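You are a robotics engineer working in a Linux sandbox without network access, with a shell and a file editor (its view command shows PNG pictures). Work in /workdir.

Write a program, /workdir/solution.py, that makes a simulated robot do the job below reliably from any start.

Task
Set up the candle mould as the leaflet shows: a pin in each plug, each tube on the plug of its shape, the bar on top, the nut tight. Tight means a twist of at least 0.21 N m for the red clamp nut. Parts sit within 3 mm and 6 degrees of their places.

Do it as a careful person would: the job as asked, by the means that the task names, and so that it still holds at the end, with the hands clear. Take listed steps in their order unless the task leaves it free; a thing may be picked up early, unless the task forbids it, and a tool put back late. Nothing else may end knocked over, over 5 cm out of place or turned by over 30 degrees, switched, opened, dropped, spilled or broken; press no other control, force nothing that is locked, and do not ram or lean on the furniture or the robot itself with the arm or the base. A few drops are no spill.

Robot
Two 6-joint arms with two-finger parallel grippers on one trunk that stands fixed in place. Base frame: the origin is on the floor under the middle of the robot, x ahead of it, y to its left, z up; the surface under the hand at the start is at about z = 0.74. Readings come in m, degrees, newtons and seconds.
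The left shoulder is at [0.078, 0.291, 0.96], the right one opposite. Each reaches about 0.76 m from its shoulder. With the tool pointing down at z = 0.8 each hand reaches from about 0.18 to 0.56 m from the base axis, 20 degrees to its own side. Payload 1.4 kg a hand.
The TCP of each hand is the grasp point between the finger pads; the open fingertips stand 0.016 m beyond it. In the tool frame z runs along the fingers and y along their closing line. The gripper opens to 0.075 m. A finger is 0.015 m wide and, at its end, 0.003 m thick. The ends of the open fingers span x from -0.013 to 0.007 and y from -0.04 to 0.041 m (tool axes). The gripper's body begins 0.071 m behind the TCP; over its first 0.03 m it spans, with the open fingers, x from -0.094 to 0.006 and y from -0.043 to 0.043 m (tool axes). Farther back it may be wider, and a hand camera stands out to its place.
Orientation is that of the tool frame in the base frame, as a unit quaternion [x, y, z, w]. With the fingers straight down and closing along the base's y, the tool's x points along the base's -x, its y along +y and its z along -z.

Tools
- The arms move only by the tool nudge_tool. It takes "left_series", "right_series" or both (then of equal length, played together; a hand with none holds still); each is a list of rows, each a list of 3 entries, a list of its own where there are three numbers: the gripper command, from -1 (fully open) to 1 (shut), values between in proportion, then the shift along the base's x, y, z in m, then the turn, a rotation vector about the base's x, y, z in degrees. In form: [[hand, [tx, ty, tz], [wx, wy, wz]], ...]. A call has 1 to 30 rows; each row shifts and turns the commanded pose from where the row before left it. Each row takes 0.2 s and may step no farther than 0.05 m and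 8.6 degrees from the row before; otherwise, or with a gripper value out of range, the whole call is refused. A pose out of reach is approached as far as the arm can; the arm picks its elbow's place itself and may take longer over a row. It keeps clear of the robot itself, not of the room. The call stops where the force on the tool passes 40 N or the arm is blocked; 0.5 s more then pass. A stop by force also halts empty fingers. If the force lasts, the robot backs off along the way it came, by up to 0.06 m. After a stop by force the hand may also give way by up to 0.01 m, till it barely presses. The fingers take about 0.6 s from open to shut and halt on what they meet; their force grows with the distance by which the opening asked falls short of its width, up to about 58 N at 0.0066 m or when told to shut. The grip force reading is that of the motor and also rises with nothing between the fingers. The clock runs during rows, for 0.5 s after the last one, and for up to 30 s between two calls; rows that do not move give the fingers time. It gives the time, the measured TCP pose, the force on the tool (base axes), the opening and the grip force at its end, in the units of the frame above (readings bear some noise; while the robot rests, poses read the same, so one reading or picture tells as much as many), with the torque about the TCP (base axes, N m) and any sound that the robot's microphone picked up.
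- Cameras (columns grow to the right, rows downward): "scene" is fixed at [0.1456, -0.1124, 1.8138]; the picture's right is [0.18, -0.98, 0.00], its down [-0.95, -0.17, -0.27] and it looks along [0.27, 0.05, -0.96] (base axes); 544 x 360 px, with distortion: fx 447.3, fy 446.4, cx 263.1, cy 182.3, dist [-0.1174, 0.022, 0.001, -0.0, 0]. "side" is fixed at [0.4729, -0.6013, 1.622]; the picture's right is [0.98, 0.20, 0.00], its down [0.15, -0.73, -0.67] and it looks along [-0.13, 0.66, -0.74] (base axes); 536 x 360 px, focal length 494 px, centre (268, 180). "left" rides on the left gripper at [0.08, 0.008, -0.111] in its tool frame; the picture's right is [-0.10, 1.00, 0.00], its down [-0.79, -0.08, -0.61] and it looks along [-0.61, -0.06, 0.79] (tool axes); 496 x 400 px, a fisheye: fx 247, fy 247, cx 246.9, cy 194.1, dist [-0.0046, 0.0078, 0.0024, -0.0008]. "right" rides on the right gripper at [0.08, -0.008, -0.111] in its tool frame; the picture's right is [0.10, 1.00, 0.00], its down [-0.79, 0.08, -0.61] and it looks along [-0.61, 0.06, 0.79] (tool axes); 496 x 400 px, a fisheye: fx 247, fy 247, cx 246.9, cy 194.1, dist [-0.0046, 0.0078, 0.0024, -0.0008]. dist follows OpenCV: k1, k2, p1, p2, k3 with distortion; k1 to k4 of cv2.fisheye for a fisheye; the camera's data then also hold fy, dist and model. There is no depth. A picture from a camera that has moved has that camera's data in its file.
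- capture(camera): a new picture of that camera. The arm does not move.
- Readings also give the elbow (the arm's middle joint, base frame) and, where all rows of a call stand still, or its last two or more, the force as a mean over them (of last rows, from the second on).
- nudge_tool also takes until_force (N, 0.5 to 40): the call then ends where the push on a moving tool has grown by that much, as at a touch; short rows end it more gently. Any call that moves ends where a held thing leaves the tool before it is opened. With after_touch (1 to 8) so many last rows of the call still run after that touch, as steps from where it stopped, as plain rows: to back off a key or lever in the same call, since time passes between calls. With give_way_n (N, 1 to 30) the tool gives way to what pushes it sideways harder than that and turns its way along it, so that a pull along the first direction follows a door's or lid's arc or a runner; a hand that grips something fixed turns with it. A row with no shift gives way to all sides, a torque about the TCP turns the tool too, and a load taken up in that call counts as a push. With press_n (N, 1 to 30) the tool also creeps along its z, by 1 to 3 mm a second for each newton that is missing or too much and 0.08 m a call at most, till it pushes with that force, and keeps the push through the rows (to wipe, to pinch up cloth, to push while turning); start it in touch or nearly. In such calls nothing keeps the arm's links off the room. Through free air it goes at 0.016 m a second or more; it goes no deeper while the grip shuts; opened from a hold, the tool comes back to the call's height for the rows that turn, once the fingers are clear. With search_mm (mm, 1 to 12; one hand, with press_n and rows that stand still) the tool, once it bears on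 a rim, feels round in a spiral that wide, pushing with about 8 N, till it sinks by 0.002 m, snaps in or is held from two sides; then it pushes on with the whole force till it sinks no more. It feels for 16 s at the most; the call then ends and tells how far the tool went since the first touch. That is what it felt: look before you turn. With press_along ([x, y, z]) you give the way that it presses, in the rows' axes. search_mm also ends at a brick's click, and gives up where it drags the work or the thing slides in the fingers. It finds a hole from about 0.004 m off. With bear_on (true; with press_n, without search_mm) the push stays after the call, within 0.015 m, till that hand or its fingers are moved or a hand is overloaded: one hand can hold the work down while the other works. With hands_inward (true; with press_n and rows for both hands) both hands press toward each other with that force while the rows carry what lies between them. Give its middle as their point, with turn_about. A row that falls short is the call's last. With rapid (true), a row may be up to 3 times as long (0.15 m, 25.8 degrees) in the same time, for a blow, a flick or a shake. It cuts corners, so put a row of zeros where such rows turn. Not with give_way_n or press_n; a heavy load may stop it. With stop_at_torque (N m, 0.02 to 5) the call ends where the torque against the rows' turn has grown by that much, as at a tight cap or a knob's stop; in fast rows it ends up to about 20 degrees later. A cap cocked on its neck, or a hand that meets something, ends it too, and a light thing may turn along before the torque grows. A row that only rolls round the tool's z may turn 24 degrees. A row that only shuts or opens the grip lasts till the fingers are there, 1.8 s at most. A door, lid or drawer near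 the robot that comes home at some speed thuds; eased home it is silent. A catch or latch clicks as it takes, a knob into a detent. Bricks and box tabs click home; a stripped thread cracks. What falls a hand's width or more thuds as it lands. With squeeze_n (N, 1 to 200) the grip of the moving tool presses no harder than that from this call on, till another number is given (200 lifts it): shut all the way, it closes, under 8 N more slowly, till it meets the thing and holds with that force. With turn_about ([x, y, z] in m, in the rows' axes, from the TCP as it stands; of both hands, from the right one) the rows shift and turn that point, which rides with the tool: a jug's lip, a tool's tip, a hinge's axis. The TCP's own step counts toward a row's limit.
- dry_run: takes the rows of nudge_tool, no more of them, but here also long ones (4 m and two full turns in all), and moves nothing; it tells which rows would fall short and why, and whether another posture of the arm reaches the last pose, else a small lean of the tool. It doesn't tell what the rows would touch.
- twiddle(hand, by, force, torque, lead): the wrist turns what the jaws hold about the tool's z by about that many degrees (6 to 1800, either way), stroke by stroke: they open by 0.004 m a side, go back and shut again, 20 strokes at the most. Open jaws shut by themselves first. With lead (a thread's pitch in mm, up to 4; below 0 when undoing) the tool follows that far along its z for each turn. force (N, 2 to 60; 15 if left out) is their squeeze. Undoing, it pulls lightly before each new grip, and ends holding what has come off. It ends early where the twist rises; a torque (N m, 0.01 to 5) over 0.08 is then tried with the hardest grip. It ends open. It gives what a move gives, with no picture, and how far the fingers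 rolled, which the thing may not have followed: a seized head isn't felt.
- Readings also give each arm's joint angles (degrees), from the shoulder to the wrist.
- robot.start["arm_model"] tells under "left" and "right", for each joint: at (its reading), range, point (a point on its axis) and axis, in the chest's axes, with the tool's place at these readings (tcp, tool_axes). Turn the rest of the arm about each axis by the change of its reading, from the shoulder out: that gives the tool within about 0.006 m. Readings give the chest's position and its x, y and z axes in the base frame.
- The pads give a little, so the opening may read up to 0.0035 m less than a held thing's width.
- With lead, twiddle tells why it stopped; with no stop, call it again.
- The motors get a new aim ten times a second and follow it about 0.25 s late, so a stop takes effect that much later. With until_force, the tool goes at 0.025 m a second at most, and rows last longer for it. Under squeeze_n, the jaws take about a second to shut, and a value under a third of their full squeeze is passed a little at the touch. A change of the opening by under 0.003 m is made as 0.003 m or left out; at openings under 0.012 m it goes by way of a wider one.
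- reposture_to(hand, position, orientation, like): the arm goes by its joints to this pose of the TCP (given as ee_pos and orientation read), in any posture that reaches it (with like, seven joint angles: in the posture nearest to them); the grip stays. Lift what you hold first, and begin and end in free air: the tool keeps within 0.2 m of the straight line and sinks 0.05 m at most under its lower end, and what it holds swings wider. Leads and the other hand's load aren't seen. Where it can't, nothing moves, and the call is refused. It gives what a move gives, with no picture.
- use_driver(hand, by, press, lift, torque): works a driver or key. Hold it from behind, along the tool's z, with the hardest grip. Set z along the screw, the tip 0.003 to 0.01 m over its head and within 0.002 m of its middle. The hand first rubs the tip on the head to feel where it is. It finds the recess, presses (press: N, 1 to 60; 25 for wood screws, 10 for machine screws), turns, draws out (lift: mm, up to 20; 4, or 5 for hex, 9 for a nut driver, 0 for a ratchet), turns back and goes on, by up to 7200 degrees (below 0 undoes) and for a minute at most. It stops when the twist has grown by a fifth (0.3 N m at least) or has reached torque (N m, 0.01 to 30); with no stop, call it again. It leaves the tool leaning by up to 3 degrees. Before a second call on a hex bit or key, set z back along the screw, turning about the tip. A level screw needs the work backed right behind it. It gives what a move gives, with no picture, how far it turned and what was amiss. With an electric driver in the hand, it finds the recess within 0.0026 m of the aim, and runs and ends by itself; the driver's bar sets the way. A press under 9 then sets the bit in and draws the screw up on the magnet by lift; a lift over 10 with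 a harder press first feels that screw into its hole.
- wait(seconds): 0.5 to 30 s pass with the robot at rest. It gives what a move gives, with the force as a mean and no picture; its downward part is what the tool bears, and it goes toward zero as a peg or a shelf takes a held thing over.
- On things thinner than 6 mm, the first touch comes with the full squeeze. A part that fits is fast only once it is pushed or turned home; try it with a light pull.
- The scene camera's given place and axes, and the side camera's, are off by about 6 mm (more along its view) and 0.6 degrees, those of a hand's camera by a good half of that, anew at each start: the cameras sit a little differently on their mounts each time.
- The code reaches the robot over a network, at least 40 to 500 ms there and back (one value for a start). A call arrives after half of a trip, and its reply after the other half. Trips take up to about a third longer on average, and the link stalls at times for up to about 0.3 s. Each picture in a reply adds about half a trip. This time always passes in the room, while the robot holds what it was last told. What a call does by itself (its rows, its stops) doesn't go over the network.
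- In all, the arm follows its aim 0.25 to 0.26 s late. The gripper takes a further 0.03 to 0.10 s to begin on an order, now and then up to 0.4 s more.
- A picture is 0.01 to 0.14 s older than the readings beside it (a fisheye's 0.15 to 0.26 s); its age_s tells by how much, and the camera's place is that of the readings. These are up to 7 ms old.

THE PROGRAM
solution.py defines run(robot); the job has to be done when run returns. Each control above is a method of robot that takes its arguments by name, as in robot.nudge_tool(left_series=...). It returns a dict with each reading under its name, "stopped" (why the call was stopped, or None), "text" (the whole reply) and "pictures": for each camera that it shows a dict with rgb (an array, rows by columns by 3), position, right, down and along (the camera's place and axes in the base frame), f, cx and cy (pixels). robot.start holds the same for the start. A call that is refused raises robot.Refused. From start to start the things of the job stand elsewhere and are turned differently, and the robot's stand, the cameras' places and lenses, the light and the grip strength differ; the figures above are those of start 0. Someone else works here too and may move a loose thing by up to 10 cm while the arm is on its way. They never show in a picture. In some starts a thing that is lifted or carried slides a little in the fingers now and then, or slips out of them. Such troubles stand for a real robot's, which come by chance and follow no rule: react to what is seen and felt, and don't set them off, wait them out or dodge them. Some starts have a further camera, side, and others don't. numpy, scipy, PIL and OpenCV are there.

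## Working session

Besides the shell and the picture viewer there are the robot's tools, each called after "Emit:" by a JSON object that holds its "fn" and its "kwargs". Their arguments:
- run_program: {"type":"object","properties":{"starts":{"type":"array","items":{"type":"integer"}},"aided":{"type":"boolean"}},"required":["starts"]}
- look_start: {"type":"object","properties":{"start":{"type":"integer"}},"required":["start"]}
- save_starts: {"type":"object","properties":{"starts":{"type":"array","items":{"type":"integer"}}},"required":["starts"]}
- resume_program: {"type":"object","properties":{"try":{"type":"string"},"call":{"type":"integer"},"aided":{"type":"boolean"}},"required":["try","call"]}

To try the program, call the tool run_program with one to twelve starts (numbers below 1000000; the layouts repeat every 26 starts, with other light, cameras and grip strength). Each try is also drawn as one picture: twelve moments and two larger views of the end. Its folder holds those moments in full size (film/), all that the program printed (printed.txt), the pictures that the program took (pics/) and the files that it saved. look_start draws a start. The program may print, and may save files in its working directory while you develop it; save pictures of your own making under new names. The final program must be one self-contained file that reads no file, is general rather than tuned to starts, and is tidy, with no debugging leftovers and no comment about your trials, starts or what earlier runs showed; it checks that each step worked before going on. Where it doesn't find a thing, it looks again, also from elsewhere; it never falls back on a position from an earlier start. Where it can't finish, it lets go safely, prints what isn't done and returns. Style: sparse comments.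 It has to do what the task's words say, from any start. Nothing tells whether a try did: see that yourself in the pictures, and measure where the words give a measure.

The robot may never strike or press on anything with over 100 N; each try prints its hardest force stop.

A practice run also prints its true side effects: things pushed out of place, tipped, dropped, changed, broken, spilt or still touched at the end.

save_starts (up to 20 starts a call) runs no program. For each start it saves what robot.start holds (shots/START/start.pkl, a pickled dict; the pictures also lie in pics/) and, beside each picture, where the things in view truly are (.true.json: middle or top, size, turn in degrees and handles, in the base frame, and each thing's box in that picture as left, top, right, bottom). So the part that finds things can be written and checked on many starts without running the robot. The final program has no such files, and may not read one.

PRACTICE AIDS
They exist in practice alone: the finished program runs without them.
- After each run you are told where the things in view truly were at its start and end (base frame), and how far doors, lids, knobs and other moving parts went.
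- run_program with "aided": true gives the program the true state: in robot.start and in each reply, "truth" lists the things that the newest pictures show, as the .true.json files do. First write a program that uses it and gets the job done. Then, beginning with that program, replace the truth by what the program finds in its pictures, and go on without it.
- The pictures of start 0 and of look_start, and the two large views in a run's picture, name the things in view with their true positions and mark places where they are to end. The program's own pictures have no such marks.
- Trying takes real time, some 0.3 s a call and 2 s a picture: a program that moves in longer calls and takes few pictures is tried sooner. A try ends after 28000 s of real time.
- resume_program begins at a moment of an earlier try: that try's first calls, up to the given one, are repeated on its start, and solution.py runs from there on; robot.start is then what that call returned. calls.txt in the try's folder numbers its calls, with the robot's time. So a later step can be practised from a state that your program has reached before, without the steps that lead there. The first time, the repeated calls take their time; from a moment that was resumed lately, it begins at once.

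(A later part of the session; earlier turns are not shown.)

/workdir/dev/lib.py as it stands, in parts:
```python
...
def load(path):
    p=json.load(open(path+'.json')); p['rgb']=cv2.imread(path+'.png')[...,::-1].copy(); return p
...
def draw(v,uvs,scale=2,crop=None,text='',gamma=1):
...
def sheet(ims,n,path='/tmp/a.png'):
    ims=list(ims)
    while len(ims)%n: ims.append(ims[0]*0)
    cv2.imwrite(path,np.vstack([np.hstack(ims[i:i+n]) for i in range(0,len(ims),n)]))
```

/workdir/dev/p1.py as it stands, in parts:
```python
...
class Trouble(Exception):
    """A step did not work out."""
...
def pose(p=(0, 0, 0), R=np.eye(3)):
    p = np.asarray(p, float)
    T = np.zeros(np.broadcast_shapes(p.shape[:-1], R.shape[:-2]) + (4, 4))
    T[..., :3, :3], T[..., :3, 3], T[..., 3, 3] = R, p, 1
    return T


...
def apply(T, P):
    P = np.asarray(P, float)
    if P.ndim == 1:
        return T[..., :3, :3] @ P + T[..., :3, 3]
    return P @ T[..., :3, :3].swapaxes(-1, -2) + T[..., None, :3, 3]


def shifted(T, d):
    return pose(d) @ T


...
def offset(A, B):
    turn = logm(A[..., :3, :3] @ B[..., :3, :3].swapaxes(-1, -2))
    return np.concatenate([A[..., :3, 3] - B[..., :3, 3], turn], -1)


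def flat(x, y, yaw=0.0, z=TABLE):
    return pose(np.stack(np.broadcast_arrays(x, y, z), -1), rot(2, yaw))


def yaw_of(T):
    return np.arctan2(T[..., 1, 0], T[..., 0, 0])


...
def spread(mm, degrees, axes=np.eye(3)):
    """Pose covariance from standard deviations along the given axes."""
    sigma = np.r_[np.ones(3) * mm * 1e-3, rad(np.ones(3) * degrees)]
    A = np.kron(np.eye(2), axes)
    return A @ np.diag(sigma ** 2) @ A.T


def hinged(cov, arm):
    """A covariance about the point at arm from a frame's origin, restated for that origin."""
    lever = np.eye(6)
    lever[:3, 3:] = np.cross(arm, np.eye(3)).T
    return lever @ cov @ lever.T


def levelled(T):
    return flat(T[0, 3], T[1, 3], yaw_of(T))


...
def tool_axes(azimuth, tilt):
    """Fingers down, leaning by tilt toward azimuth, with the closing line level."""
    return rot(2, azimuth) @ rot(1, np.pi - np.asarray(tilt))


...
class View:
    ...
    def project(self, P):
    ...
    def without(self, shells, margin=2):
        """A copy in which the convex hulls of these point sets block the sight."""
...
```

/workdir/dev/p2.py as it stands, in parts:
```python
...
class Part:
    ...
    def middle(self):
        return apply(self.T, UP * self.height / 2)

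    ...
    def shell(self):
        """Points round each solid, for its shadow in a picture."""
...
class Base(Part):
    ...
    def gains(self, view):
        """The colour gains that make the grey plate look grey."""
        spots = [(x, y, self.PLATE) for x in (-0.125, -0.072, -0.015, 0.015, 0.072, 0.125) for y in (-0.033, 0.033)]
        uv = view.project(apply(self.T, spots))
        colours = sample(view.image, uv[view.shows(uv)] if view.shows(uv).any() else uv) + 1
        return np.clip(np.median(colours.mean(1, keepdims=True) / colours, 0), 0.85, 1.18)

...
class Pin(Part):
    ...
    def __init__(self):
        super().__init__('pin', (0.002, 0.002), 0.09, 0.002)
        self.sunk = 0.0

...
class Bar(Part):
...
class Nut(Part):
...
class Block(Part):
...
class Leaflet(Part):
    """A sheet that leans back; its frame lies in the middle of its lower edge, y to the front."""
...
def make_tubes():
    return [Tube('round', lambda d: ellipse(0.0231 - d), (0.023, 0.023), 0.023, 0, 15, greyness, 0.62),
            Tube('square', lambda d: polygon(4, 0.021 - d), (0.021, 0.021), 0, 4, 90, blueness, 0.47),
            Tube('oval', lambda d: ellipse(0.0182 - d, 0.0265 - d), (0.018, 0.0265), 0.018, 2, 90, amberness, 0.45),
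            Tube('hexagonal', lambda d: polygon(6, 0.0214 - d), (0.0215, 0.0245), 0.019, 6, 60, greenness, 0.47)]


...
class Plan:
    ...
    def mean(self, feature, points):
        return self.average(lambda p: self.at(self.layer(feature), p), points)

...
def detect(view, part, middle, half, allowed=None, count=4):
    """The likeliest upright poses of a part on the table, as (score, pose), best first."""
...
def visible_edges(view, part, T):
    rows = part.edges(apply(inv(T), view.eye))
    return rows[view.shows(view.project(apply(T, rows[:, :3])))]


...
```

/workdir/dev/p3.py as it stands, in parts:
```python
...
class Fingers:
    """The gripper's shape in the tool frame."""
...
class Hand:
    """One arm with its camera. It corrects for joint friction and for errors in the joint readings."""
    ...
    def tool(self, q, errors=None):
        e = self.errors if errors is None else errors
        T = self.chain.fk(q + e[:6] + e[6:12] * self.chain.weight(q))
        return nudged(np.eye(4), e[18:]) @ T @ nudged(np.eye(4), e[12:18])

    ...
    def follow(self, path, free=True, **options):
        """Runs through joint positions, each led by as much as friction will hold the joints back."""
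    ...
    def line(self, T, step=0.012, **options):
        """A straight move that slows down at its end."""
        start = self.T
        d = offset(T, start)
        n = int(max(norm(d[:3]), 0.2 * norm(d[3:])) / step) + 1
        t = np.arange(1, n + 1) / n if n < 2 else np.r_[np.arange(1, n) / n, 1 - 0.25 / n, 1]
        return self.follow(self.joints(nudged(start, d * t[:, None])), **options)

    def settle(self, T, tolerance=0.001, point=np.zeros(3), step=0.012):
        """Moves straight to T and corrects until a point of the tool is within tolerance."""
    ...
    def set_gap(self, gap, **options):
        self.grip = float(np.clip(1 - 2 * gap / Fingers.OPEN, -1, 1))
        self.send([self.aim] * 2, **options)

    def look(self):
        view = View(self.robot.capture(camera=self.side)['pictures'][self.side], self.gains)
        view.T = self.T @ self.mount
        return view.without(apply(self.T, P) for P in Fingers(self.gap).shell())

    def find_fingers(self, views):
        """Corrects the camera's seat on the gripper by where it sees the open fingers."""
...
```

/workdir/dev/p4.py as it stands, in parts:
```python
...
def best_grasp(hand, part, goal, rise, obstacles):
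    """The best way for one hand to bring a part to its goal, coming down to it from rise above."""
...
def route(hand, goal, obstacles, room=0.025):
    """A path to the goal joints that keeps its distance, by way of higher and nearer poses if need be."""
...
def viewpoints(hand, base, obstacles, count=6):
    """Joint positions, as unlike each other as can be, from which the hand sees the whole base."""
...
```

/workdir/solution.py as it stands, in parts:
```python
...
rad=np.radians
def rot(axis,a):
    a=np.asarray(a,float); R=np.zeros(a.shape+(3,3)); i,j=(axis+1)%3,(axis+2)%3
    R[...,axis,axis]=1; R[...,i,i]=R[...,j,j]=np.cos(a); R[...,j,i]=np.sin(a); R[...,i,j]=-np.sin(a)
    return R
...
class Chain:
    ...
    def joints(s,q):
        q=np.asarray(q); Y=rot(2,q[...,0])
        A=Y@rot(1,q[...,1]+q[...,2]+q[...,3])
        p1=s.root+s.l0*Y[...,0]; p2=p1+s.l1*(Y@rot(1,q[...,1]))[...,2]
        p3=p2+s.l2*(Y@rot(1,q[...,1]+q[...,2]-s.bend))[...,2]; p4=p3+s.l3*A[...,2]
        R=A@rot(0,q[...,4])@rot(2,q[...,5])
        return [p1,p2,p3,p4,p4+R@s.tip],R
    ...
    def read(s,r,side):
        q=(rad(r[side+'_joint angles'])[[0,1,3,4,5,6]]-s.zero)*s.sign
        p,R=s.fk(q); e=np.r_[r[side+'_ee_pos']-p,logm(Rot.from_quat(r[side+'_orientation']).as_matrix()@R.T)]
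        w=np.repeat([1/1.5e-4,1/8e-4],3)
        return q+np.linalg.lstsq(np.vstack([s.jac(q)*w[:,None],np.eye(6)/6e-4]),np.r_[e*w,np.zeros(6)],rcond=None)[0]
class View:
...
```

```bash
cd /workdir/dev; cat > p5.py <<'E'


# ---------------------------------------------------------------- the job

class Bench:
    """The map of the kit, and the looks and moves that keep it up to date."""

    def __init__(self, robot):
        self.robot, self.hands = robot, [Hand(robot, side) for side in ('left', 'right')]
        self.base, self.leaflet, self.block, self.bar, self.nut = Base(), Leaflet(), Block(), Bar(), Nut()
        self.pins, self.tubes = [Pin() for _ in range(4)], make_tubes()
        self.parts = [self.base, self.leaflet, self.block, self.bar, self.nut] + self.pins + self.tubes
        self.active, self.scene_gains, self.scene_fix = None, 1.0, np.eye(4)

    def things(self, *excepted):
        excepted += tuple(hand.load for hand in self.hands)
        return [part for part in self.parts if part.T is not None and part not in excepted]

    def scene(self):
        view = View(self.robot.capture(camera='scene')['pictures']['scene'], self.scene_gains)
        view.T = self.scene_fix @ view.T
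        return view.without(shell for hand in self.hands for shell in hand.shell())

    def unhidden(self, view, part, T):
        """The view without what stands in front of the part."""
        reach = norm(T[:2, 3] - view.eye[:2])
        shells = [shell for thing in self.things(part, self.leaflet, self.base, self.block) for shell in thing.shell()
                  if norm(thing.T[:2, 3] - view.eye[:2]) < reach or thing.seat is not None]
        for hand in self.hands:
            if hand.load not in (None, part):
                hand.load.T = hand.T @ hand.hold
                shells += hand.load.shell()
        return view.without(shells)

    def open_table(self, P):
        x, y, _ = np.moveaxis(apply(inv(self.base.T), P), -1, 0)
        on_leaflet = apply(inv(levelled(self.leaflet.T)), P)
        return (((np.abs(x) > 0.14) | (np.abs(y) > 0.045))
                & ((np.abs(on_leaflet[..., 0]) > 0.22) | (on_leaflet[..., 1] > 0)))

    def locate(self, view, part, middle, radius):
        """The part's pose on the table, if the view shows it within radius of middle."""
        best = part.sure, None
        for score, T in detect(view, part, middle, radius, self.open_table, 3):
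            if score > 0.3:
                fit = search(self.unhidden(view, part, T), part, T, spread((3, 3, 1), (0.3, 0.3, 4)), 600, 2)
                best = max(best, ((score + fit.quality) / 2, fit.T), key=lambda option: option[0])
        return best[1]

    def move_base(self, T):
        self.base.T = T
        for part in self.parts:
            if part.seat is not None:
                part.T = T @ part.seat

    def move_block(self, T):
        if self.block.T is not None and np.cos(yaw_of(T) - yaw_of(self.block.T)) < 0:
            T = T @ flat(0, 0, np.pi, 0)
        self.block.T = T
        for pin, x in zip(self.pins, Block.HOLES):
            if pin.in_block:
                pin.T = T @ pose((x, 0, Block.HOLE_FLOOR))

    def survey(self):
        view, base = self.scene(), self.base
        score, T = detect(view, base, (0.5, 0.0), 0.3, count=1)[0]
        fit = max((search(view, base, T @ flat(0, 0, yaw, 0), spread((3, 3, 6), (0.3, 0.3, 1.5)))
                   for yaw in (0, np.pi)), key=lambda fit: fit.support)
        if (score + fit.quality) / 2 < base.sure:
            raise Trouble('the base was not found')
        base.T = fit.T
        self.scene_gains, self.scene_fix = base.gains(view), levelled(fit.T) @ inv(fit.T)
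        base.T = levelled(fit.T)
        view = self.scene()
        usual = base.T @ pose((0, -0.135, 0.005), rot(0, Leaflet.LEAN))
        fit = search(view, self.leaflet, usual, spread((20, 15, 1), (1, 0.2, 5), base.T[:3, :3]), 6000)
        self.leaflet.T = fit.T if fit.quality > 0.45 else usual
        for part in self.tubes + [self.block, self.bar, self.nut]:
            self.note(part, self.locate(view, part, base.T[:2, 3], 0.42))

    def note(self, part, T):
        if T is None:
            raise Trouble('the %s was not found' % part.name)
        if part is self.block:
            self.move_block(T)
        else:
            part.T = T

    def park(self, hand):
        out = np.sign(hand.chain.root[1])
        self.travel(hand, hand.joints(pose((0.23, 0.5 * out, 1.07), tool_axes(rad(50) * out, rad(25)))))
        self.active = None

    def engage(self, hand):
        if self.active not in (None, hand):
            self.park(self.active)
        self.active = hand

    def travel(self, hand, q, room=0.025):
        if not hand.follow(route(hand, q, self.things(), room)):
            raise Trouble('the %s arm was stopped on its way' % hand.side)

    def calibrate(self, hand):
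        self.engage(hand)
        hand.set_gap(Fingers.OPEN)
        base, views, sightings = self.base, [], []
        for q in viewpoints(hand, base, self.things()):
            self.travel(hand, q, 0.04)
            views.append((hand.look(), hand.links))
        hand.find_fingers([view for view, _ in views])
        for view, q in views:
            view.T = hand.tool(q) @ hand.mount
            T = detect(view, base, base.T[:2, 3], 0.05, count=1)[0][1]
            T = T @ flat(0, 0, np.pi * (np.cos(yaw_of(T) - yaw_of(base.T)) < 0), 0)
            fit = search(view, base, T, spread(3, 1.5) if len(sightings) > 1 else spread(6, 3))
            fit = Fit(view, base, fit.T, spread(10, 5))
            if fit.quality > 0.45:
                sightings.append((q, view.T, fit))
                misfit = hand.calibrate(sightings, base.T)
        if len(sightings) < 4 or np.median(misfit) > 4:
            raise Trouble('the %s arm could not be calibrated' % hand.side)
        hand.gains = base.gains(view)

    def see_base(self, view):
        view, T = self.unhidden(view, self.base, self.base.T), levelled(self.base.T)
        fit = Fit(view, self.base, T, spread((2, 2, 0.8), (0.25, 0.25, 0.7)))
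        if fit.quality < 0.5:
            fit = search(view, self.base, T, spread((6, 6, 0.8), (0.25, 0.25, 2.5)))
        if fit.quality < 0.35:
            raise Trouble('the base is not where it was')
        self.move_base(fit.T)

    def see_load(self, hand, view, grasp, doubt=1.0):
        part, T = hand.load, hand.T
        prior = T @ hand.hold
        cov = hinged(spread(doubt * np.array((1.2, 0.5, 1.2)), doubt * np.array((0.6, 1.5, 0.6)), T[:3, :3]),
                     apply(T, grasp.pinch) - prior[:3, 3])
        fit = search(view, part, prior, cov, 800, 2)
        if fit.quality < 0.25:
            raise Trouble('the %s is not in the fingers' % part.name)
        hand.hold = inv(T) @ fit.T


class Job(Bench):

    def choose(self, part, seat, rise):
        grasps = [best_grasp(hand, part, self.base.T @ seat, rise, self.things(part)) for hand in self.hands]
        return min(grasps, key=lambda grasp: grasp.cost + 0.6 * (grasp.hand is not self.active))

    def sight(self, hand, part):
        """Looks for a part that is about to be picked up."""
        view = hand.look()
        thing = self.block if getattr(part, 'in_block', False) else part
        self.note(thing, self.locate(view, thing, thing.T[:2, 3], 0.13))
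        if thing is not part:
            part.sunk = self.block.height - Block.HOLE_FLOOR
            cov = hinged(spread(0.7, (1.2, 1.2, 0.1)), 0.009 * UP)
            part.T = search(view, part, part.T, cov, 800, 2).T

    def pick(self, part, seat, rise):
        for _ in range(4):
            grasp = self.choose(part, seat, rise)
            if grasp.cost == np.inf:
                raise Trouble('no grasp for the %s' % part.name)
            hand, planned = grasp.hand, part.T
            self.engage(hand)
            hand.set_gap(grasp.width + 2 * part.slack)
            clear = part.height - apply(grasp.G, UP * Fingers.TIP)[2] + 0.012
            for lift in (max(clear + 0.015, 0.05), clear):
                above = shifted(part.T @ grasp.G, UP * lift)
                if lift > clear:
                    self.travel(hand, hand.joints(above))
                else:
                    hand.settle(above, 0.002)
                self.sight(hand, part)
                turn = yaw_of(inv(part.T) @ planned)
                if part.turns:
                    turn = np.round(turn * part.turns / (2 * np.pi)) * 2 * np.pi / part.turns
                part.T = part.T @ flat(0, 0, turn, 0)
                change = offset(part.T, planned)
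                if norm(change[:3]) > 0.012 or abs(change[5]) > rad(10):
                    break
            else:
                break
        else:
            raise Trouble('the %s does not stay put' % part.name)
        T = part.T @ grasp.G
        hand.settle(shifted(T, UP * clear), 0.001, grasp.pinch)
        hand.settle(T, 0.0007, grasp.pinch, 0.008)
        miss = apply(inv(hand.T) @ T, grasp.pinch) - grasp.pinch
        hand.set_gap(0, squeeze_n=part.squeeze)
        hand.load, hand.hold = part, pose(miss * (1, 0, 1)) @ inv(grasp.G)
        part.in_block, part.sunk = False, 0.0
        hand.line(shifted(hand.T, 0.03 * part.T[:3, 2]), 0.006, free=False)
        hand.line(shifted(hand.T, 0.02 * UP))
        self.see_load(hand, hand.look(), grasp)
        grasp.goal = inv(self.base.T) @ grasp.goal
        return grasp

    def over(self, grasp, height):
        """The tool's pose that holds its load at a height above the seat."""
        return self.base.T @ shifted(grasp.goal, UP * height) @ inv(grasp.hand.hold)

    def check(self, grasp):
        view = grasp.hand.look()
        self.see_load(grasp.hand, view, grasp)
        self.see_base(view)

    def aim(self, grasp, height, tolerance=0.0006):
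        hand = grasp.hand
        hand.settle(self.over(grasp, height), tolerance, hand.hold[:3, 3], 0.008)

    def height(self, grasp):
        hand = grasp.hand
        return (inv(self.base.T) @ hand.T @ hand.hold)[2, 3] - grasp.goal[2, 3]

    def push(self, grasp, height, step=0.003):
        grasp.hand.line(self.over(grasp, height), step, free=False)
        return self.height(grasp)

    def insert(self, grasp, entry, rise):
        hand = grasp.hand
        self.travel(hand, hand.joints(self.over(grasp, rise)))
        self.check(grasp)
        for _ in range(5):
            self.aim(grasp, entry + 0.004, 0.001)
            self.check(grasp)
            self.aim(grasp, entry + 0.002, 0.0005)
            if self.push(grasp, entry - 0.007) < entry - 0.004:
                break
            self.check(grasp)
        else:
            raise Trouble('the %s does not go in' % hand.load.name)
        self.push(grasp, -0.006)
        self.check(grasp)

    def release(self, grasp, rise):
        hand, part = grasp.hand, grasp.hand.load
        hand.follow([hand.links], free=False)
        hand.set_gap(max(grasp.width + 0.007, 0.014))
        hand.load, part.seat = None, grasp.goal
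        self.move_base(self.base.T)
        hand.line(shifted(hand.T, UP * rise), 0.008)
        self.see_base(hand.look())

    def set_pin(self, k):
        pin = min((pin for pin in self.pins if pin.in_block), key=lambda pin: pin.T[0, 3])
        depth = 0.016
        grasp = self.pick(pin, pose((Base.SEATS[k], 0, Base.PLUG_TOP - depth)), depth + 0.03)
        self.insert(grasp, depth, depth + 0.03)
        self.release(grasp, 0.06)

    def set_tube(self, k):
        grasp = self.pick(self.tubes[k], pose((Base.SEATS[k], 0, Base.PLATE)), 0.105)
        self.insert(grasp, 0.016, 0.105)
        self.base.covered[k] = True
        self.release(grasp, 0.065)

    def begin(self):
        for hand in self.hands:
            self.park(hand)
        self.survey()
        for hand in self.hands:
            self.calibrate(hand)

    def steps(self):
        return ([(self.begin,)] + [(self.set_pin, k) for k in (3, 2, 1, 0)] + [(self.set_tube, k) for k in (1, 2, 0, 3)])
E
sed -i 's/        self.sunk = 0.0$/        self.sunk, self.in_block = 0.0, True/' p2.py
cat > trace.py <<'E'


# ======== dev harness
import pickle as _pk, traceback as _tb, os as _os, glob as _glob, time as _time
np.set_printoptions(precision=1,suppress=True,linewidth=220)
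U=np.repeat([1e3,57.3],3)
class Rec:
    def __init__(s,robot):
        s._r=robot; s.start=robot.start; s.Refused=robot.Refused; s.log=[('start',{},robot.start)]; s.n=0; s.t=0; s.fits=[]
    def __getattr__(s,n):
        if n.startswith('_'): raise AttributeError(n)
        f=getattr(s._r,n)
        def g(**k):
            r=f(**k); s.n+=1; s.t=r.get('time',s.t)
            s.log.append((n,k,r))
            if r.get('stopped') or 'out of reach' in r.get('text',''): P('STOP',r.get('stopped'),'|',[l for l in r['text'].split('\n') if not l.startswith(('left','right','chest','time','truth'))][:3])
            for l in r.get('text','').split('\n'):
                if 'sound' in l or 'hear' in l: P('SOUND',l[:150])
            return r
        return g
    def __getstate__(s): return {}
R=None
def P(*a): print('[%d %.0fs]'%(R.n,R.t),*a)
def _wrap(cls,name,after):
    f=getattr(cls,name)
    def g(s,*a,**k):
        r=f(s,*a,**k); after(s,r,*a,**k); return r
    setattr(cls,name,g)
_search=search; _Fit=Fit; _depth=[0]
def _shot(view,part,T,txt):
    try:
        uv=view.project(apply(T,visible_edges(view,part,T)[:,:3])); R.fits.append((R.n,getattr(part,'name','fingers'),uv.astype(np.float32),txt))
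    except Exception: pass
def search(view,part,prior,*a,**k):
    _depth[0]+=1; f=_search(view,part,prior,*a,**k); _depth[0]-=1; _logfit(view,part,prior,f); return f
def _logfit(view,part,prior,f):
    n=getattr(part,'name','fingers'); _shot(view,part,f.T,'%s %.2f'%(n[:6],f.quality)); P('    fit',n,'q %.2f sup %.0f'%(f.quality,f.support),offset(f.T,prior)*U)
class Fit(_Fit):
    def __init__(s,view,part,prior,*a,**k):
        _Fit.__init__(s,view,part,prior,*a,**k)
        if not _depth[0]: _logfit(view,part,prior,s)
def _true(name):
    for n,k,r in R.log[::-1]:
        if n=='capture': return [t for t in r.get('truth',[]) if name in t['name']]
def _rel(job,g):
    h=g.hand; return offset(inv(job.base.T)@h.T@h.hold,g.goal)*U
_wrap(Hand,'settle',lambda s,r,T,tol=0,point=np.zeros(3),*a,**k:P('  settle',r,(apply(s.T,point)-apply(T,point))*1e3,offset(s.T,T)[3:]*57.3))
_wrap(Hand,'set_gap',lambda s,r,g,**k:P('  gap %.1f -> %.1f force %s'%(g*1e3,s.gap*1e3,s.reply[s.side+'_grip_force'])))
_wrap(Hand,'calibrate',lambda s,r,*a:P('  cal',r,np.degrees(s.errors[:6])))
_wrap(Job,'choose',lambda s,g,part,*a:P('choose',part.name,'cost %.1f'%g.cost,g.hand and g.hand.side,'tilt %.0f'%np.degrees(np.arccos(-g.G[2,2])) if g.hand else ''))
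_wrap(Job,'check',lambda s,r,g:P(' check',_rel(s,g),'gap',g.hand.gap,'hold',offset(g.hand.hold@pose(apply(g.G,g.pinch)),inv(g.G)@pose(apply(g.G,g.pinch)))*U))
_wrap(Job,'push',lambda s,r,g,h,*a,**k:P(' push to %.1f'%(h*1e3),_rel(s,g),'F',g.hand.reply[g.hand.side+'_ft_force']))
def run(robot):
    global R
    R=Rec(robot); first=0
    try:
        if RESUME:
            d=_pk.load(open(RESUME,'rb')); first,R.n=d['step'],d['n']; job=Job.__new__(Job); job.__dict__=_load(d['job'])
        else: job=Job(R)
        for i,(f,*a) in enumerate(job.steps()):
            if i<first: continue
            P('==== step',i,f.__name__,a); _pk.dump(dict(step=i,n=R.n,job=_dump(job.__dict__)),open('state%d.pkl'%i,'wb'))
            f(*a)
        P('DONE')
    except Exception: print(_tb.format_exc()[-900:])
    finally:
        for n,k,r in R.log:
            for p in r.get('pictures',{}).values(): p['rgb']=cv2.imencode('.png',p['rgb'])[1]
        _pk.dump((R.log,R.fits),open('log.pkl','wb'))
import io as _io, types as _ty
def _dump(o):
    class Pk(_pk.Pickler):
        def persistent_id(s,x):
            if x is R: return 'R'
            if isinstance(x,(type,_ty.FunctionType)) and globals().get(x.__name__) is x: return x.__name__
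    b=_io.BytesIO(); Pk(b).dump(o); return b.getvalue()
def _load(b):
    class Un(_pk.Unpickler):
        def persistent_load(s,n): return globals()[n]
    return Un(_io.BytesIO(b)).load()
E
cat > build.sh <<'E'
#!/bin/bash
# build.sh final | dev [state.pkl] [extra.py]
cd /workdir/dev
if [ "$1" = final ]; then cat p[0-9].py > ../solution.py
else { cat p[0-9].py; echo; echo "RESUME='$2'"; [ -n "$3" ] && cat $3; cat trace.py; } > ../solution.py; fi
python3 -c "import ast;ast.parse(open('/workdir/solution.py').read())" && wc -l ../solution.py
E
chmod +x build.sh; ./build.sh dev
```

```text
1408 ../solution.py
```

Emit:
{"fn": "run_program", "kwargs": {"starts": [8], "aided": true}}

```text
start 8: the program ran to its end; ended at 337 s after 209 calls; force stops 0; side effects: mould square is still touched; picture: runs/007_start8/film.png
truly, at the start (base frame, m): wick pin middle [0.364, -0.192, 0.793], turned -102.0 degrees; wick pin middle [0.399, -0.199, 0.793], turned -102.0 degrees; wick pin middle [0.434, -0.207, 0.793], turned -102.0 degrees; wick pin middle [0.47, -0.214, 0.793], turned -102.0 degrees; round mould tube middle [0.432, 0.268, 0.775], turned 111.0 degrees; square mould tube middle [0.552, 0.245, 0.775], turned -58.0 degrees; oval mould tube middle [0.553, 0.171, 0.775], turned -105.0 degrees; hexagonal mould tube middle [0.351, 0.221, 0.775], turned -87.0 degrees; wick bar middle [0.352, 0.035, 0.745], turned -83.0 degrees; red clamp nut middle [0.541, -0.261, 0.747], turned 30.0 degrees; orange ring tile middle [0.349, -0.477, 0.754], turned -82.0 degrees; green ring tile middle [0.349, -0.389, 0.754], turned -98.0 degrees; indigo ring tile middle [0.349, -0.565, 0.754], turned -82.0 degrees; yellow ring tile middle [0.423, -0.477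, 0.754], turned -98.0 degrees; teal ring tile middle [0.423, -0.389, 0.754], turned -86.0 degrees; magenta ring tile middle [0.423, -0.565, 0.754], turned -98.0 degrees
truly, at the end (base frame, m): wick pin middle [0.48, -0.106, 0.805], turned -59.0 degrees; wick pin middle [0.481, -0.048, 0.805], turned -75.0 degrees; wick pin middle [0.48, 0.038, 0.805], turned -76.0 degrees; wick pin middle [0.479, 0.094, 0.805], turned -91.0 degrees; round mould tube middle [0.432, 0.268, 0.775], turned 111.0 degrees; square mould tube middle [0.481, 0.039, 0.813], turned 180.0 degrees; oval mould tube middle [0.553, 0.171, 0.775], turned -105.0 degrees; hexagonal mould tube middle [0.351, 0.221, 0.775], turned -87.0 degrees; wick bar middle [0.352, 0.035, 0.745], turned -83.0 degrees; red clamp nut middle [0.541, -0.261, 0.747], turned 30.0 degrees; candle mould base middle [0.48, -0.005, 0.796], turned -90.0 degrees; leaflet middle [0.709, 0.018, 0.873], turned -89.0 degrees; wick pin block middle [0.417, -0.202, 0.753], turned -101.0 degrees; orange ring tile middle [0.349, -0.477, 0.754], turned -82.0 degrees; indigo ring tile middle [0.349, -0.565, 0.754], turned -82.0 degrees; green ring tile middle [0.349, -0.389, 0.754], turned -98.0 degrees
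  1.8  1.2 -0.2] gap 0.0027 hold [ 1.7  0.2  1.1  0.2  0.5 -0.1]
[166 268s]   settle False [2.5 1.9 1.1] [ 0.3 -0.4  0. ]
[167 270s]  push to 9.0 [ 0.7  0.4  7.6 -0.2 -0.1  0.1] F [1.5, -0.5, 1.1]
[168 272s]  push to -6.0 [ 0.2 -0.9 -1.7 -0.4 -0.4 -0. ] F [0.4, -0.6, 3.6]
[169 272s]     fit pin q 0.59 sup 14 [ 0.8  0.4  0.4  0.2 -0.5 -0. ]
[169 272s]     fit base q 0.58 sup 71 [ 0.3 -0.3  0.1  0.2  0.1 -0.2]
[169 272s]  check [ 0.9 -1.1 -1.4 -0.8 -0.4  0.2] gap 0.0027 hold [ 1.2  0.2  1.   0.3 -0.  -0.2]
[171 275s]   gap 14.0 -> 13.7 force 0.1
[173 278s]     fit base q 0.64 sup 61 [-0.4  0.2  0.   0.1  0.2  0.1]
[173 278s] ==== step 5 set_tube [1]
[173 278s] choose square tube cost 2.4 left tilt 25
[176 288s]   gap 58.0 -> 58.1 force 0.1
[178 293s]     fit square tube q 0.62 sup 54 [ 1.3  2.2 -0.7  0.5 -0.1  1.9]
[178 293s]     fit square tube q 0.15 sup 13 [ 5.5  0.7 -0.  -0.   0.   6.3]
[179 295s]   settle True [ 0.   0.7 -1.8] [ 0.3  0.2 -0.2]
[180 295s]     fit square tube q 0.61 sup 54 [ 1.1  2.1 -0.7  0.3 -0.2  2.3]
[180 295s]     fit square tube q 0.14 sup 12 [ 4.8  0.9  0.  -0.   0.1  6.2]
[187 303s]   settle False [-0.7  0.2  1.6] [ 0.  -0.1  0.3]
[194 312s]   settle False [ 0.7 -0.4  0.3] [ 0.  -0.2 -0. ]
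[195 314s]   gap 0.0 -> 41.4 force 26.6
[198 317s]     fit square tube q 0.61 sup 41 [-1.7 -0.5 -1.4 -0.   1.1 -0.1]
[201 326s]     fit square tube q 0.73 sup 48 [ 0.1  0.3  1.3 -0.8  0.1  0.5]
[201 326s]     fit base q 0.70 sup 37 [ 0.9 -0.2 -0.2  0.  -0.   0. ]
[201 326s]  check [  0.4  -1.7 108.4  -0.2   0.8   0.5] gap 0.0414 hold [ 2.2  0.1 -0.6 -0.6  0.1 -0.2]
[208 337s]   settle True [-0.   0.4 -1.3] [ 0.   0.1 -0. ]
[209 337s]     fit square tube q 0.73 sup 47 [-0.  -0.2 -0.  -0.1 -0.1 -0.1]
[209 337s]     fit base q 0.31 sup 15 [-0.6  0.4  0.3  0.1  0.   0. ]
[209 337s]     fit base q 0.31 sup 15 [-0.6  0.4  0.4  0.1  0.   0. ]
Traceback (most recent call last):
  File "solution.py", line 1391, in run
    f(*a)
    ~^^^^
  File "solution.py", line 1314, in set_tube
    self.insert(grasp, 0.016, 0.105)
    ~~~~~~~~~~~^^^^^^^^^^^^^^^^^^^^^
  File "solution.py", line 1286, in insert
    self.check(grasp)
    ~~~~~~~~~~^^^^^^^
  File "solution.py", line 1355, in g
    r=f(s,*a,**k); after(s,r,*a,**k); return r
  File "solution.py", line 1266, in check
    self.see_base(view)
    ~~~~~~~~~~~~~^^^^^^
  File "solution.py", line 1189, in see_base
    raise Trouble('the base is not where it was')
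<run_path>.Trouble: the base is not where it was
```

```bash
cd /workdir; grep -v "fit .* q 0.[0-2]" runs/007_start8/printed.txt | sed -n '1,135p' | cut -c1-150
```

```text
[0 0s] ==== step 0 begin []
[3 7s]     fit base q 0.79 sup 163 [ 1.  -0.2  6.  -0.1  0.1  0.6]
[3 7s]     fit base q 0.59 sup 121 [1.1 0.1 5.3 0.  0.1 0.5]
[4 7s]     fit leaflet q 0.77 sup 56 [-3.  24.   1.7 -0.2  3.1  0.6]
[4 7s]     fit round tube q 0.71 sup 64 [-1.  -0.6 -0.1  0.  -0.  -0.6]
[4 7s]     fit round tube q 0.38 sup 35 [-0.2  4.   0.   0.  -0.   0.3]
[4 7s]     fit round tube q 0.67 sup 61 [-0.4 -0.9 -0.2 -0.  -0.1  0.2]
[4 7s]     fit square tube q 0.68 sup 66 [ 0.8  0.4 -0.1 -0.1 -0.2 -7.8]
[4 7s]     fit oval tube q 0.75 sup 68 [ 0.6  0.1  0.  -0.  -0.  -3.8]
[4 7s]     fit hexagonal tube q 0.74 sup 60 [-1.1 -1.1 -0.1  0.  -0.1  4. ]
[4 7s]     fit pin block q 0.84 sup 74 [ 1.2 -0.5 -0.   0.  -0.   1.4]
[4 7s]     fit pin block q 0.54 sup 47 [ 7.8  0.6  0.   0.  -0.  -5.3]
[4 7s]     fit pin block q 0.30 sup 25 [ 8.   2.2  0.2 -0.   0.   3.2]
[4 7s]     fit bar q 0.90 sup 100 [-0.4 -0.2  0.2 -0.  -0.   0.8]
[4 7s]     fit bar q 0.55 sup 61 [-0.7  0.9  0.  -0.  -0.  -1.3]
[4 7s]     fit bar q 0.56 sup 62 [ 0.  -1.6  0.1  0.  -0.  -1.4]
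[4 7s]     fit nut q 0.71 sup 37 [ 0.2 -0.1 -0.1 -0.  -0.   0.1]
[4 7s]     fit nut q 0.36 sup 19 [-0.3  5.3 -0.3 -0.  -0.   0.1]
[5 15s]   gap 75.0 -> 74.9 force 0.0
[17 44s]     fit fingers q 0.93 sup 80 [-0.4 -2.  -0.2  0.4 -0.3 -0.2]
[17 44s]     fit base q 0.72 sup 144 [  9.   -3.8 -11.3   0.1   4.5  -0.1]
[17 44s]     fit base q 0.72 sup 144 [ 0.  -0.  -0.1  0.   0.  -0. ]
[17 44s]   cal [1.1] [-0.3 -0.2 -0.5 -2.4 -1.9  1.5]
[17 44s]     fit base q 0.66 sup 138 [ 5.5 -5.  -0.3  0.2  0.3  2.7]
[17 44s]     fit base q 0.66 sup 138 [ 0.1 -0.1 -0.1 -0.  -0.  -0. ]
[17 44s]   cal [1.1 0.5] [-0.3 -0.5 -0.2 -2.5 -1.8  1.5]
[17 44s]     fit base q 0.58 sup 116 [ 3.2 -4.5 -0.9  0.2  0.2  0.5]
[17 44s]     fit base q 0.58 sup 116 [ 0.  -0.4 -0.3 -0.1  0.   0. ]
[17 44s]   cal [1.2 0.5 0.7] [-0.2 -0.5  0.  -2.6 -1.6  1.7]
[17 44s]     fit base q 0.64 sup 126 [-0.7 -4.7 -0.4 -0.4 -0.3 -1.7]
[17 44s]     fit base q 0.65 sup 127 [ 0.  -0.1 -0.2 -0.1 -0.  -0. ]
[17 44s]   cal [1.7 1.  1.4 1.3] [-0.2 -0.7 -0.1 -2.1 -1.7  1.4]
[17 44s]     fit base q 0.81 sup 160 [ 2.5  1.5  1.4 -0.4  1.4  0.6]
[17 44s]     fit base q 0.80 sup 160 [-0.1 -0.   0.1 -0.   0.1 -0. ]
[17 44s]   cal [1.5 0.9 1.6 1.7 2.6] [-0.3 -0.6 -0.2 -2.2 -1.8  1.5]
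[17 44s]     fit base q 0.71 sup 146 [ 5.4 -0.1 -0.  -0.2  0.   2.7]
[17 44s]     fit base q 0.71 sup 146 [ 0.3 -0.  -0.1  0.  -0.1  0. ]
[17 44s]   cal [1.4 0.9 1.5 2.  2.5 1.1] [-0.2 -0.5 -0.2 -2.2 -1.7  1.6]
[19 54s]   gap 75.0 -> 74.9 force 0.1
[31 82s]     fit fingers q 0.91 sup 78 [-1.3  0.3  1.5  0.2 -0.1 -0.1]
[31 82s]     fit base q 0.78 sup 161 [ 4.5  3.1 -4.5 -0.1  2.3  1.9]
[31 82s]     fit base q 0.78 sup 160 [ 0.   0.  -0.1  0.   0.   0. ]
[31 82s]   cal [0.6] [-0.  -0.2  0.  -1.4  0.8 -1.1]
[31 82s]     fit base q 0.72 sup 151 [ 5.6  3.7  0.7 -0.5 -0.7 -1.6]
[31 82s]     fit base q 0.72 sup 150 [ 0.2  0.2 -0.1  0.  -0.1  0. ]
[31 82s]   cal [1.7 0.9] [-0.1 -0.4  0.  -0.5  0.5 -0.8]
[31 82s]     fit base q 0.68 sup 118 [3.1 1.7 1.1 0.1 1.1 0.4]
[31 82s]     fit base q 0.68 sup 118 [-0.   0.  -0.   0.   0.1  0. ]
[31 82s]   cal [1.3 1.6 2. ] [-0.1 -0.6  0.4 -0.9  0.7 -1. ]
[31 82s]     fit base q 0.72 sup 142 [ 2.9  2.8 -0.2 -0.  -0.3 -1.3]
[31 82s]     fit base q 0.72 sup 142 [ 0.   0.1 -0.1  0.  -0.  -0. ]
[31 82s]   cal [1.6 1.1 2.5 1. ] [-0.  -0.7  0.3 -0.5  0.7 -0.7]
[31 82s]     fit base q 0.71 sup 142 [ 1.2 -0.7  1.   0.5  0.7  2.6]
[31 82s]     fit base q 0.71 sup 142 [-0.1  0.1  0.1  0.1  0.1  0.1]
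[31 82s]   cal [1.5 1.1 2.7 1.1 1.7] [ 0.1 -0.6 -0.1 -0.3  0.9 -0.6]
[31 82s]     fit base q 0.75 sup 154 [ 1.8  0.9  0.8  0.2  0.1 -1.7]
[31 82s]     fit base q 0.75 sup 154 [ 0.  0. -0. -0. -0. -0.]
[31 82s]   cal [1.6 1.2 2.7 1.2 1.7 1.4] [ 0.  -0.3 -0.1 -0.3  0.8 -0.7]
[31 82s] ==== step 1 set_pin [3]
[31 82s] choose pin cost 1.2 right tilt 30
[32 88s]   gap 20.0 -> 19.8 force 0.1
[34 90s]     fit pin block q 0.72 sup 51 [ 5.3 -1.2 -0.7  0.   0.   1.4]
[34 90s]     fit pin block q 0.42 sup 29 [ 0.7  4.1  0.1 -0.  -0.  12.3]
[34 90s]     fit pin q 0.81 sup 24 [ 0.1  0.3 -0.   2.4 -0.6 -0. ]
[38 96s]   settle True [-1.1 -1.  -1.5] [-0.3  0.2 -0.1]
[39 96s]     fit pin block q 0.73 sup 53 [ 5.1 -2.  -0.4  0.1  0.1 -1.9]
[39 96s]     fit pin block q 0.45 sup 30 [-0.4  2.   0.3 -0.   0.  12.7]
[39 96s]     fit pin q 0.73 sup 22 [ 0.1  0.1 -0.   2.1 -0.1 -0. ]
[41 98s]   settle True [ 0.4 -0.2  0.2] [-0. -0. -0.]
[46 106s]   settle True [ 0.2 -0.1  0.4] [-0.   0.1 -0. ]
[47 107s]   gap 0.0 -> 2.7 force 54.8
[50 111s]     fit pin q 0.59 sup 13 [ 2.5 -1.1  1.2 -0.7 -1.6 -0. ]
[52 114s]     fit pin q 0.72 sup 16 [ 0.6  0.9  0.3  0.6 -0.3 -0. ]
[52 114s]     fit base q 0.67 sup 138 [-0.4  0.  -0.3  0.1  0.1  0.1]
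[52 114s]  check [ 0.2 -1.9 48.9 -0.7 -0.4 -0.2] gap 0.0027 hold [-1.7  0.  -0.4  0.  -2.2 -0. ]
[58 122s]   settle True [-0.3  0.  -0.4] [0.  0.1 0.1]
[59 122s]     fit pin q 0.74 sup 16 [-2.6 -1.6 -1.6 -1.   1.7 -0. ]
[59 122s]     fit base q 0.65 sup 128 [ 0.2 -0.5 -0.1  0.1  0.2 -0.1]
[59 122s]  check [-1.1  2.9 17.8  1.8  1.   0.2] gap 0.0027 hold [ 0.1 -0.   0.5  0.1 -0.3 -0. ]
[66 130s]   settle False [-1.7 -0.4 -1.2] [-0.1  0.2  0. ]
[67 132s]  push to 9.0 [-0.1  0.5 10.2 -0.2 -0.1  0. ] F [0.8, 0.2, 0.6]
[68 134s]  push to -6.0 [-0.2  0.5 -1.  -0.3 -0.1  0. ] F [-0.3, -0.2, 3.7]
[69 134s]     fit pin q 0.44 sup 10 [ 0.3  0.3  0.2  0.2 -0.1 -0. ]
[69 134s]     fit base q 0.61 sup 121 [-0.1 -0.1 -0.2  0.1  0.1 -0.1]
[69 134s]  check [ 0.1 -0.1 -0.7 -0.4 -0.3  0.1] gap 0.0027 hold [-0.2 -0.1  0.5 -0.  -0.5  0. ]
[71 137s]   gap 14.0 -> 13.7 force 0.1
[73 140s]     fit base q 0.65 sup 127 [ 0.1 -0.4 -0.5 -0.   0.2  0.1]
[73 140s] ==== step 2 set_pin [2]
[73 140s] choose pin cost 1.3 right tilt 30
[74 142s]   gap 20.0 -> 19.8 force 0.0
[76 145s]     fit pin block q 0.71 sup 39 [ 3.2 -0.8 -0.3  0.   0.1  2. ]
[76 145s]     fit pin q 0.81 sup 24 [ 0.1  0.3 -0.   1.7 -0.1 -0. ]
[78 148s]   settle True [-1.1 -0.6 -0.9] [-0.   0.2 -0. ]
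[79 148s]     fit pin block q 0.71 sup 49 [ 5.5 -1.8 -0.2  0.1  0.  -1.5]
[79 148s]     fit pin block q 0.45 sup 21 [-0.5 -2.8 -0.1  0.  -0.   5.7]
[79 148s]     fit pin q 0.71 sup 21 [ 0.1  0.1 -0.   1.9 -0.1 -0. ]
[86 156s]   settle True [-0.8 -0.1 -0.7] [-0.1  0.2  0. ]
[87 159s]   settle True [-0.3 -0.5 -0.7] [-0.1  0.  -0.1]
[88 160s]   gap 0.0 -> 2.7 force 55.0
[91 164s]     fit pin q 0.56 sup 12 [ 2.1 -1.1  1.3 -0.7 -1.4 -0. ]
[93 167s]     fit pin q 0.75 sup 16 [ 0.8  0.9  0.4  0.6 -0.5 -0. ]
[93 167s]     fit base q 0.69 sup 137 [ 1.6 -1.2  0.2  0.   0.2 -0.4]
[93 167s]  check [ 0.8  0.8 47.2 -0.8 -0.6  0.1] gap 0.0027 hold [-2.5  0.  -1.3 -0.  -2.1 -0. ]
[95 170s]   settle True [ 0.1 -0.5 -1.2] [-0.1  0.1  0. ]
[96 170s]     fit pin q 0.77 sup 17 [-2.3 -0.6 -1.4 -0.3  1.6 -0. ]
[96 170s]     fit base q 0.66 sup 127 [-0.7  1.2  0.3  0.   0.1  0.2]
[96 170s]  check [-2.2  1.6 17.4  1.8  0.4 -0.2] gap 0.0027 hold [-1.  -0.1 -0.5 -0.1 -0.5  0.1]
[103 178s]   settle False [2.7 1.3 1.5] [ 0.4 -0.6 -0.1]
[104 180s]  push to 9.0 [ 0.9  1.2  8.9  0.1 -0.   0.1] F [-1.3, -0.5, 1.0]
[105 182s]  push to -6.0 [ 0.3  0.4 -1.   0.1  0.   0. ] F [-1.2, -0.4, 4.7]
[106 182s]     fit pin q 0.50 sup 12 [-3.3 -0.9 -1.6 -0.5  2.1 -0. ]
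[106 182s]     fit base q 0.64 sup 121 [-0.6  0.3 -0.2  0.1  0.1  0.1]
[106 182s]  check [-0.9  3.2 -2.1  2.1  0.5 -0.1] gap 0.0027 hold [ 1.  -0.2  0.3 -0.2  1.7  0.1]
[108 185s]   gap 14.0 -> 13.7 force 0.1
[110 188s]     fit base q 0.69 sup 128 [-0.5  0.4 -0.2 -0.1  0.2  0. ]
[110 188s] ==== step 3 set_pin [1]
[110 188s] choose pin cost 1.6 right tilt 35
[111 190s]   gap 20.0 -> 19.8 force 0.2
[113 193s]     fit pin block q 0.71 sup 31 [ 0.6  0.6 -0.6 -0.  -0.1 -1.5]
[113 193s]     fit pin q 0.81 sup 24 [ 0.1  0.2 -0.   2.1 -0.1  0. ]
[114 195s]   settle True [0.2 0.3 2. ] [-0.2 -0.   0. ]
[115 195s]     fit pin block q 0.74 sup 34 [ 2.4 -1.1 -0.2 -0.  -0.1  1.9]
[115 195s]     fit pin block q 0.36 sup 22 [ 1.3  0.8  0.4 -0.  -0.   6.2]
[115 195s]     fit pin q 0.68 sup 20 [ 0.1  0.4  0.   2.5 -0.6 -0. ]
[115 195s]   settle True [0.3 0.4 1.6] [-0.6  0.4  0. ]
[116 198s]   settle True [-0.   0.3  0.1] [0.1 0.  0.1]
[117 200s]   gap 0.0 -> 2.7 force 54.5
[120 203s]     fit pin q 0.67 sup 15 [ 1.2 -1.1  1.  -0.6 -0.8 -0. ]
[122 208s]     fit pin q 0.74 sup 16 [ 0.6  0.9  0.3  0.5 -0.4 -0. ]
[122 208s]     fit base q 0.65 sup 116 [ 1.6 -1.3  0.   0.2  0.3 -0.3]
[122 208s]  check [-0.6 -0.7 48.6 -0.5 -0.6 -0. ] gap 0.0027 hold [-1.4 -0.  -0.4  0.  -1.4 -0. ]
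[126 213s]   settle True [ 0.3  0.6 -0.5] [ 0.1 -0.   0.1]
[127 213s]     fit pin q 0.78 sup 19 [-3.2 -0.9 -2.  -0.5  2.1 -0. ]
[127 213s]     fit base q 0.58 sup 104 [-0.6  1.4  0.2  0.2  0.   0.3]
[127 213s]  check [-1.8  2.  17.3  2.3  0.4 -0.2] gap 0.0027 hold [ 0.8 -0.1  0.6  0.   0.8 -0. ]
```

View /workdir/runs/007_start8/film.png

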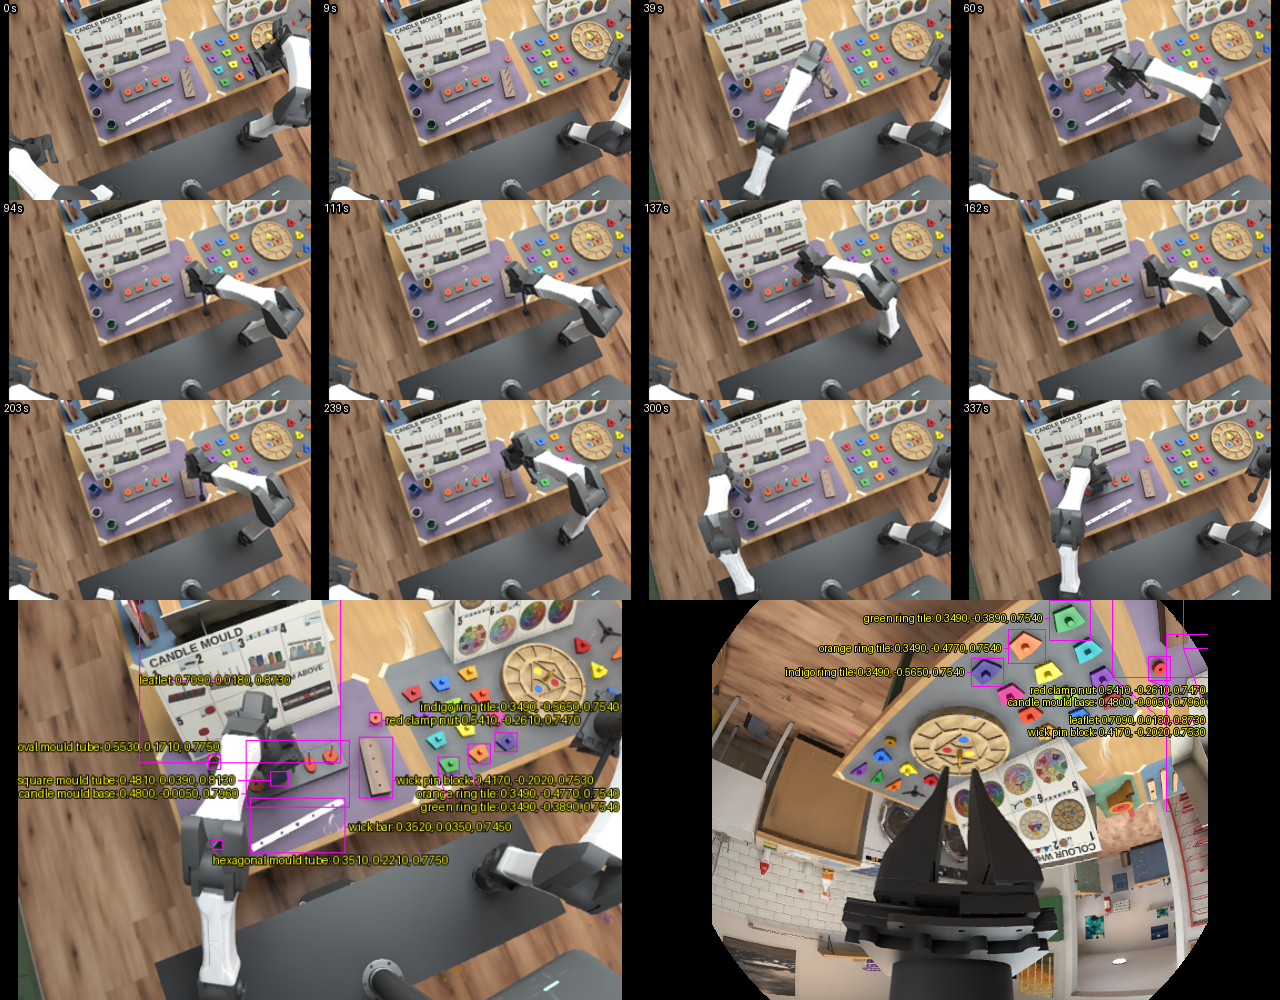

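```bash
cd /workdir/dev; cat > show.py <<'E'
"""show.py RUN calls... [-z zoom] [-p part to centre on] [-n cols] [-w window px] [-r raw]"""
from lib import *
import argparse
def loadlog(run):
    d=sorted(glob.glob(f'/workdir/runs/{run}*'))[0]; log,fits=pickle.load(open(d+'/log.pkl','rb'))
    for n,k,r in log:
        for p in r.get('pictures',{}).values():
            if p['rgb'].ndim<3: p['rgb']=cv2.imdecode(p['rgb'],1)
    return log,fits
if __name__=='__main__':
    ap=argparse.ArgumentParser(); ap.add_argument('run'); ap.add_argument('calls',type=int,nargs='*'); ap.add_argument('-z',type=float,default=1.3); ap.add_argument('-p'); ap.add_argument('-n',type=int,default=3); ap.add_argument('-w',type=int,default=110); ap.add_argument('-r',action='store_true'); ap.add_argument('-o',type=int,default=0); ap.add_argument('-g',type=float,default=.75)
    a=ap.parse_args(); log,fits=loadlog(a.run); ims=[]
    for c in a.calls:
        i=c-a.o
        while log[i][0]!='capture': i-=1
        v=View(list(log[i][2]['pictures'].values())[0]); F={}
        for n,name,uv,txt in fits:
            if n==i+a.o and (name not in F or float(txt[-4:])>=float(F[name][1][-4:])): F[name]=(uv,txt)
        crop=None
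        if a.p:
            u=[uv for name,(uv,_) in F.items() if a.p==name or (a.p in name and a.p not in F)]; crop=(*(np.mean(u[0],0) if u and len(u[0]) else (247,170)),a.w,a.w)
        im=draw(v,[] if a.r else [(uv,col) for (uv,_),col in zip(F.values(),[(0,255,0),(0,255,255),(255,255,0),(255,0,255)]*3)],a.z,crop,f'{i+a.o} '+' '.join(t for _,t in F.values()),a.g)
        ims.append(im)
    H,W=max(i.shape[0] for i in ims),max(i.shape[1] for i in ims)
    sheet([cv2.copyMakeBorder(i,0,H-i.shape[0],0,W-i.shape[1],0) for i in ims],a.n)
E
python3 show.py 007 34 39 50 52 59 69 91 93 96 106 -p pin -z 3 -w 130 -n 5; cp /tmp/a.png /tmp/b.png; python3 show.py 007 59 180 198 201 209 173 -z 1.3
```

```text
(no output)
```

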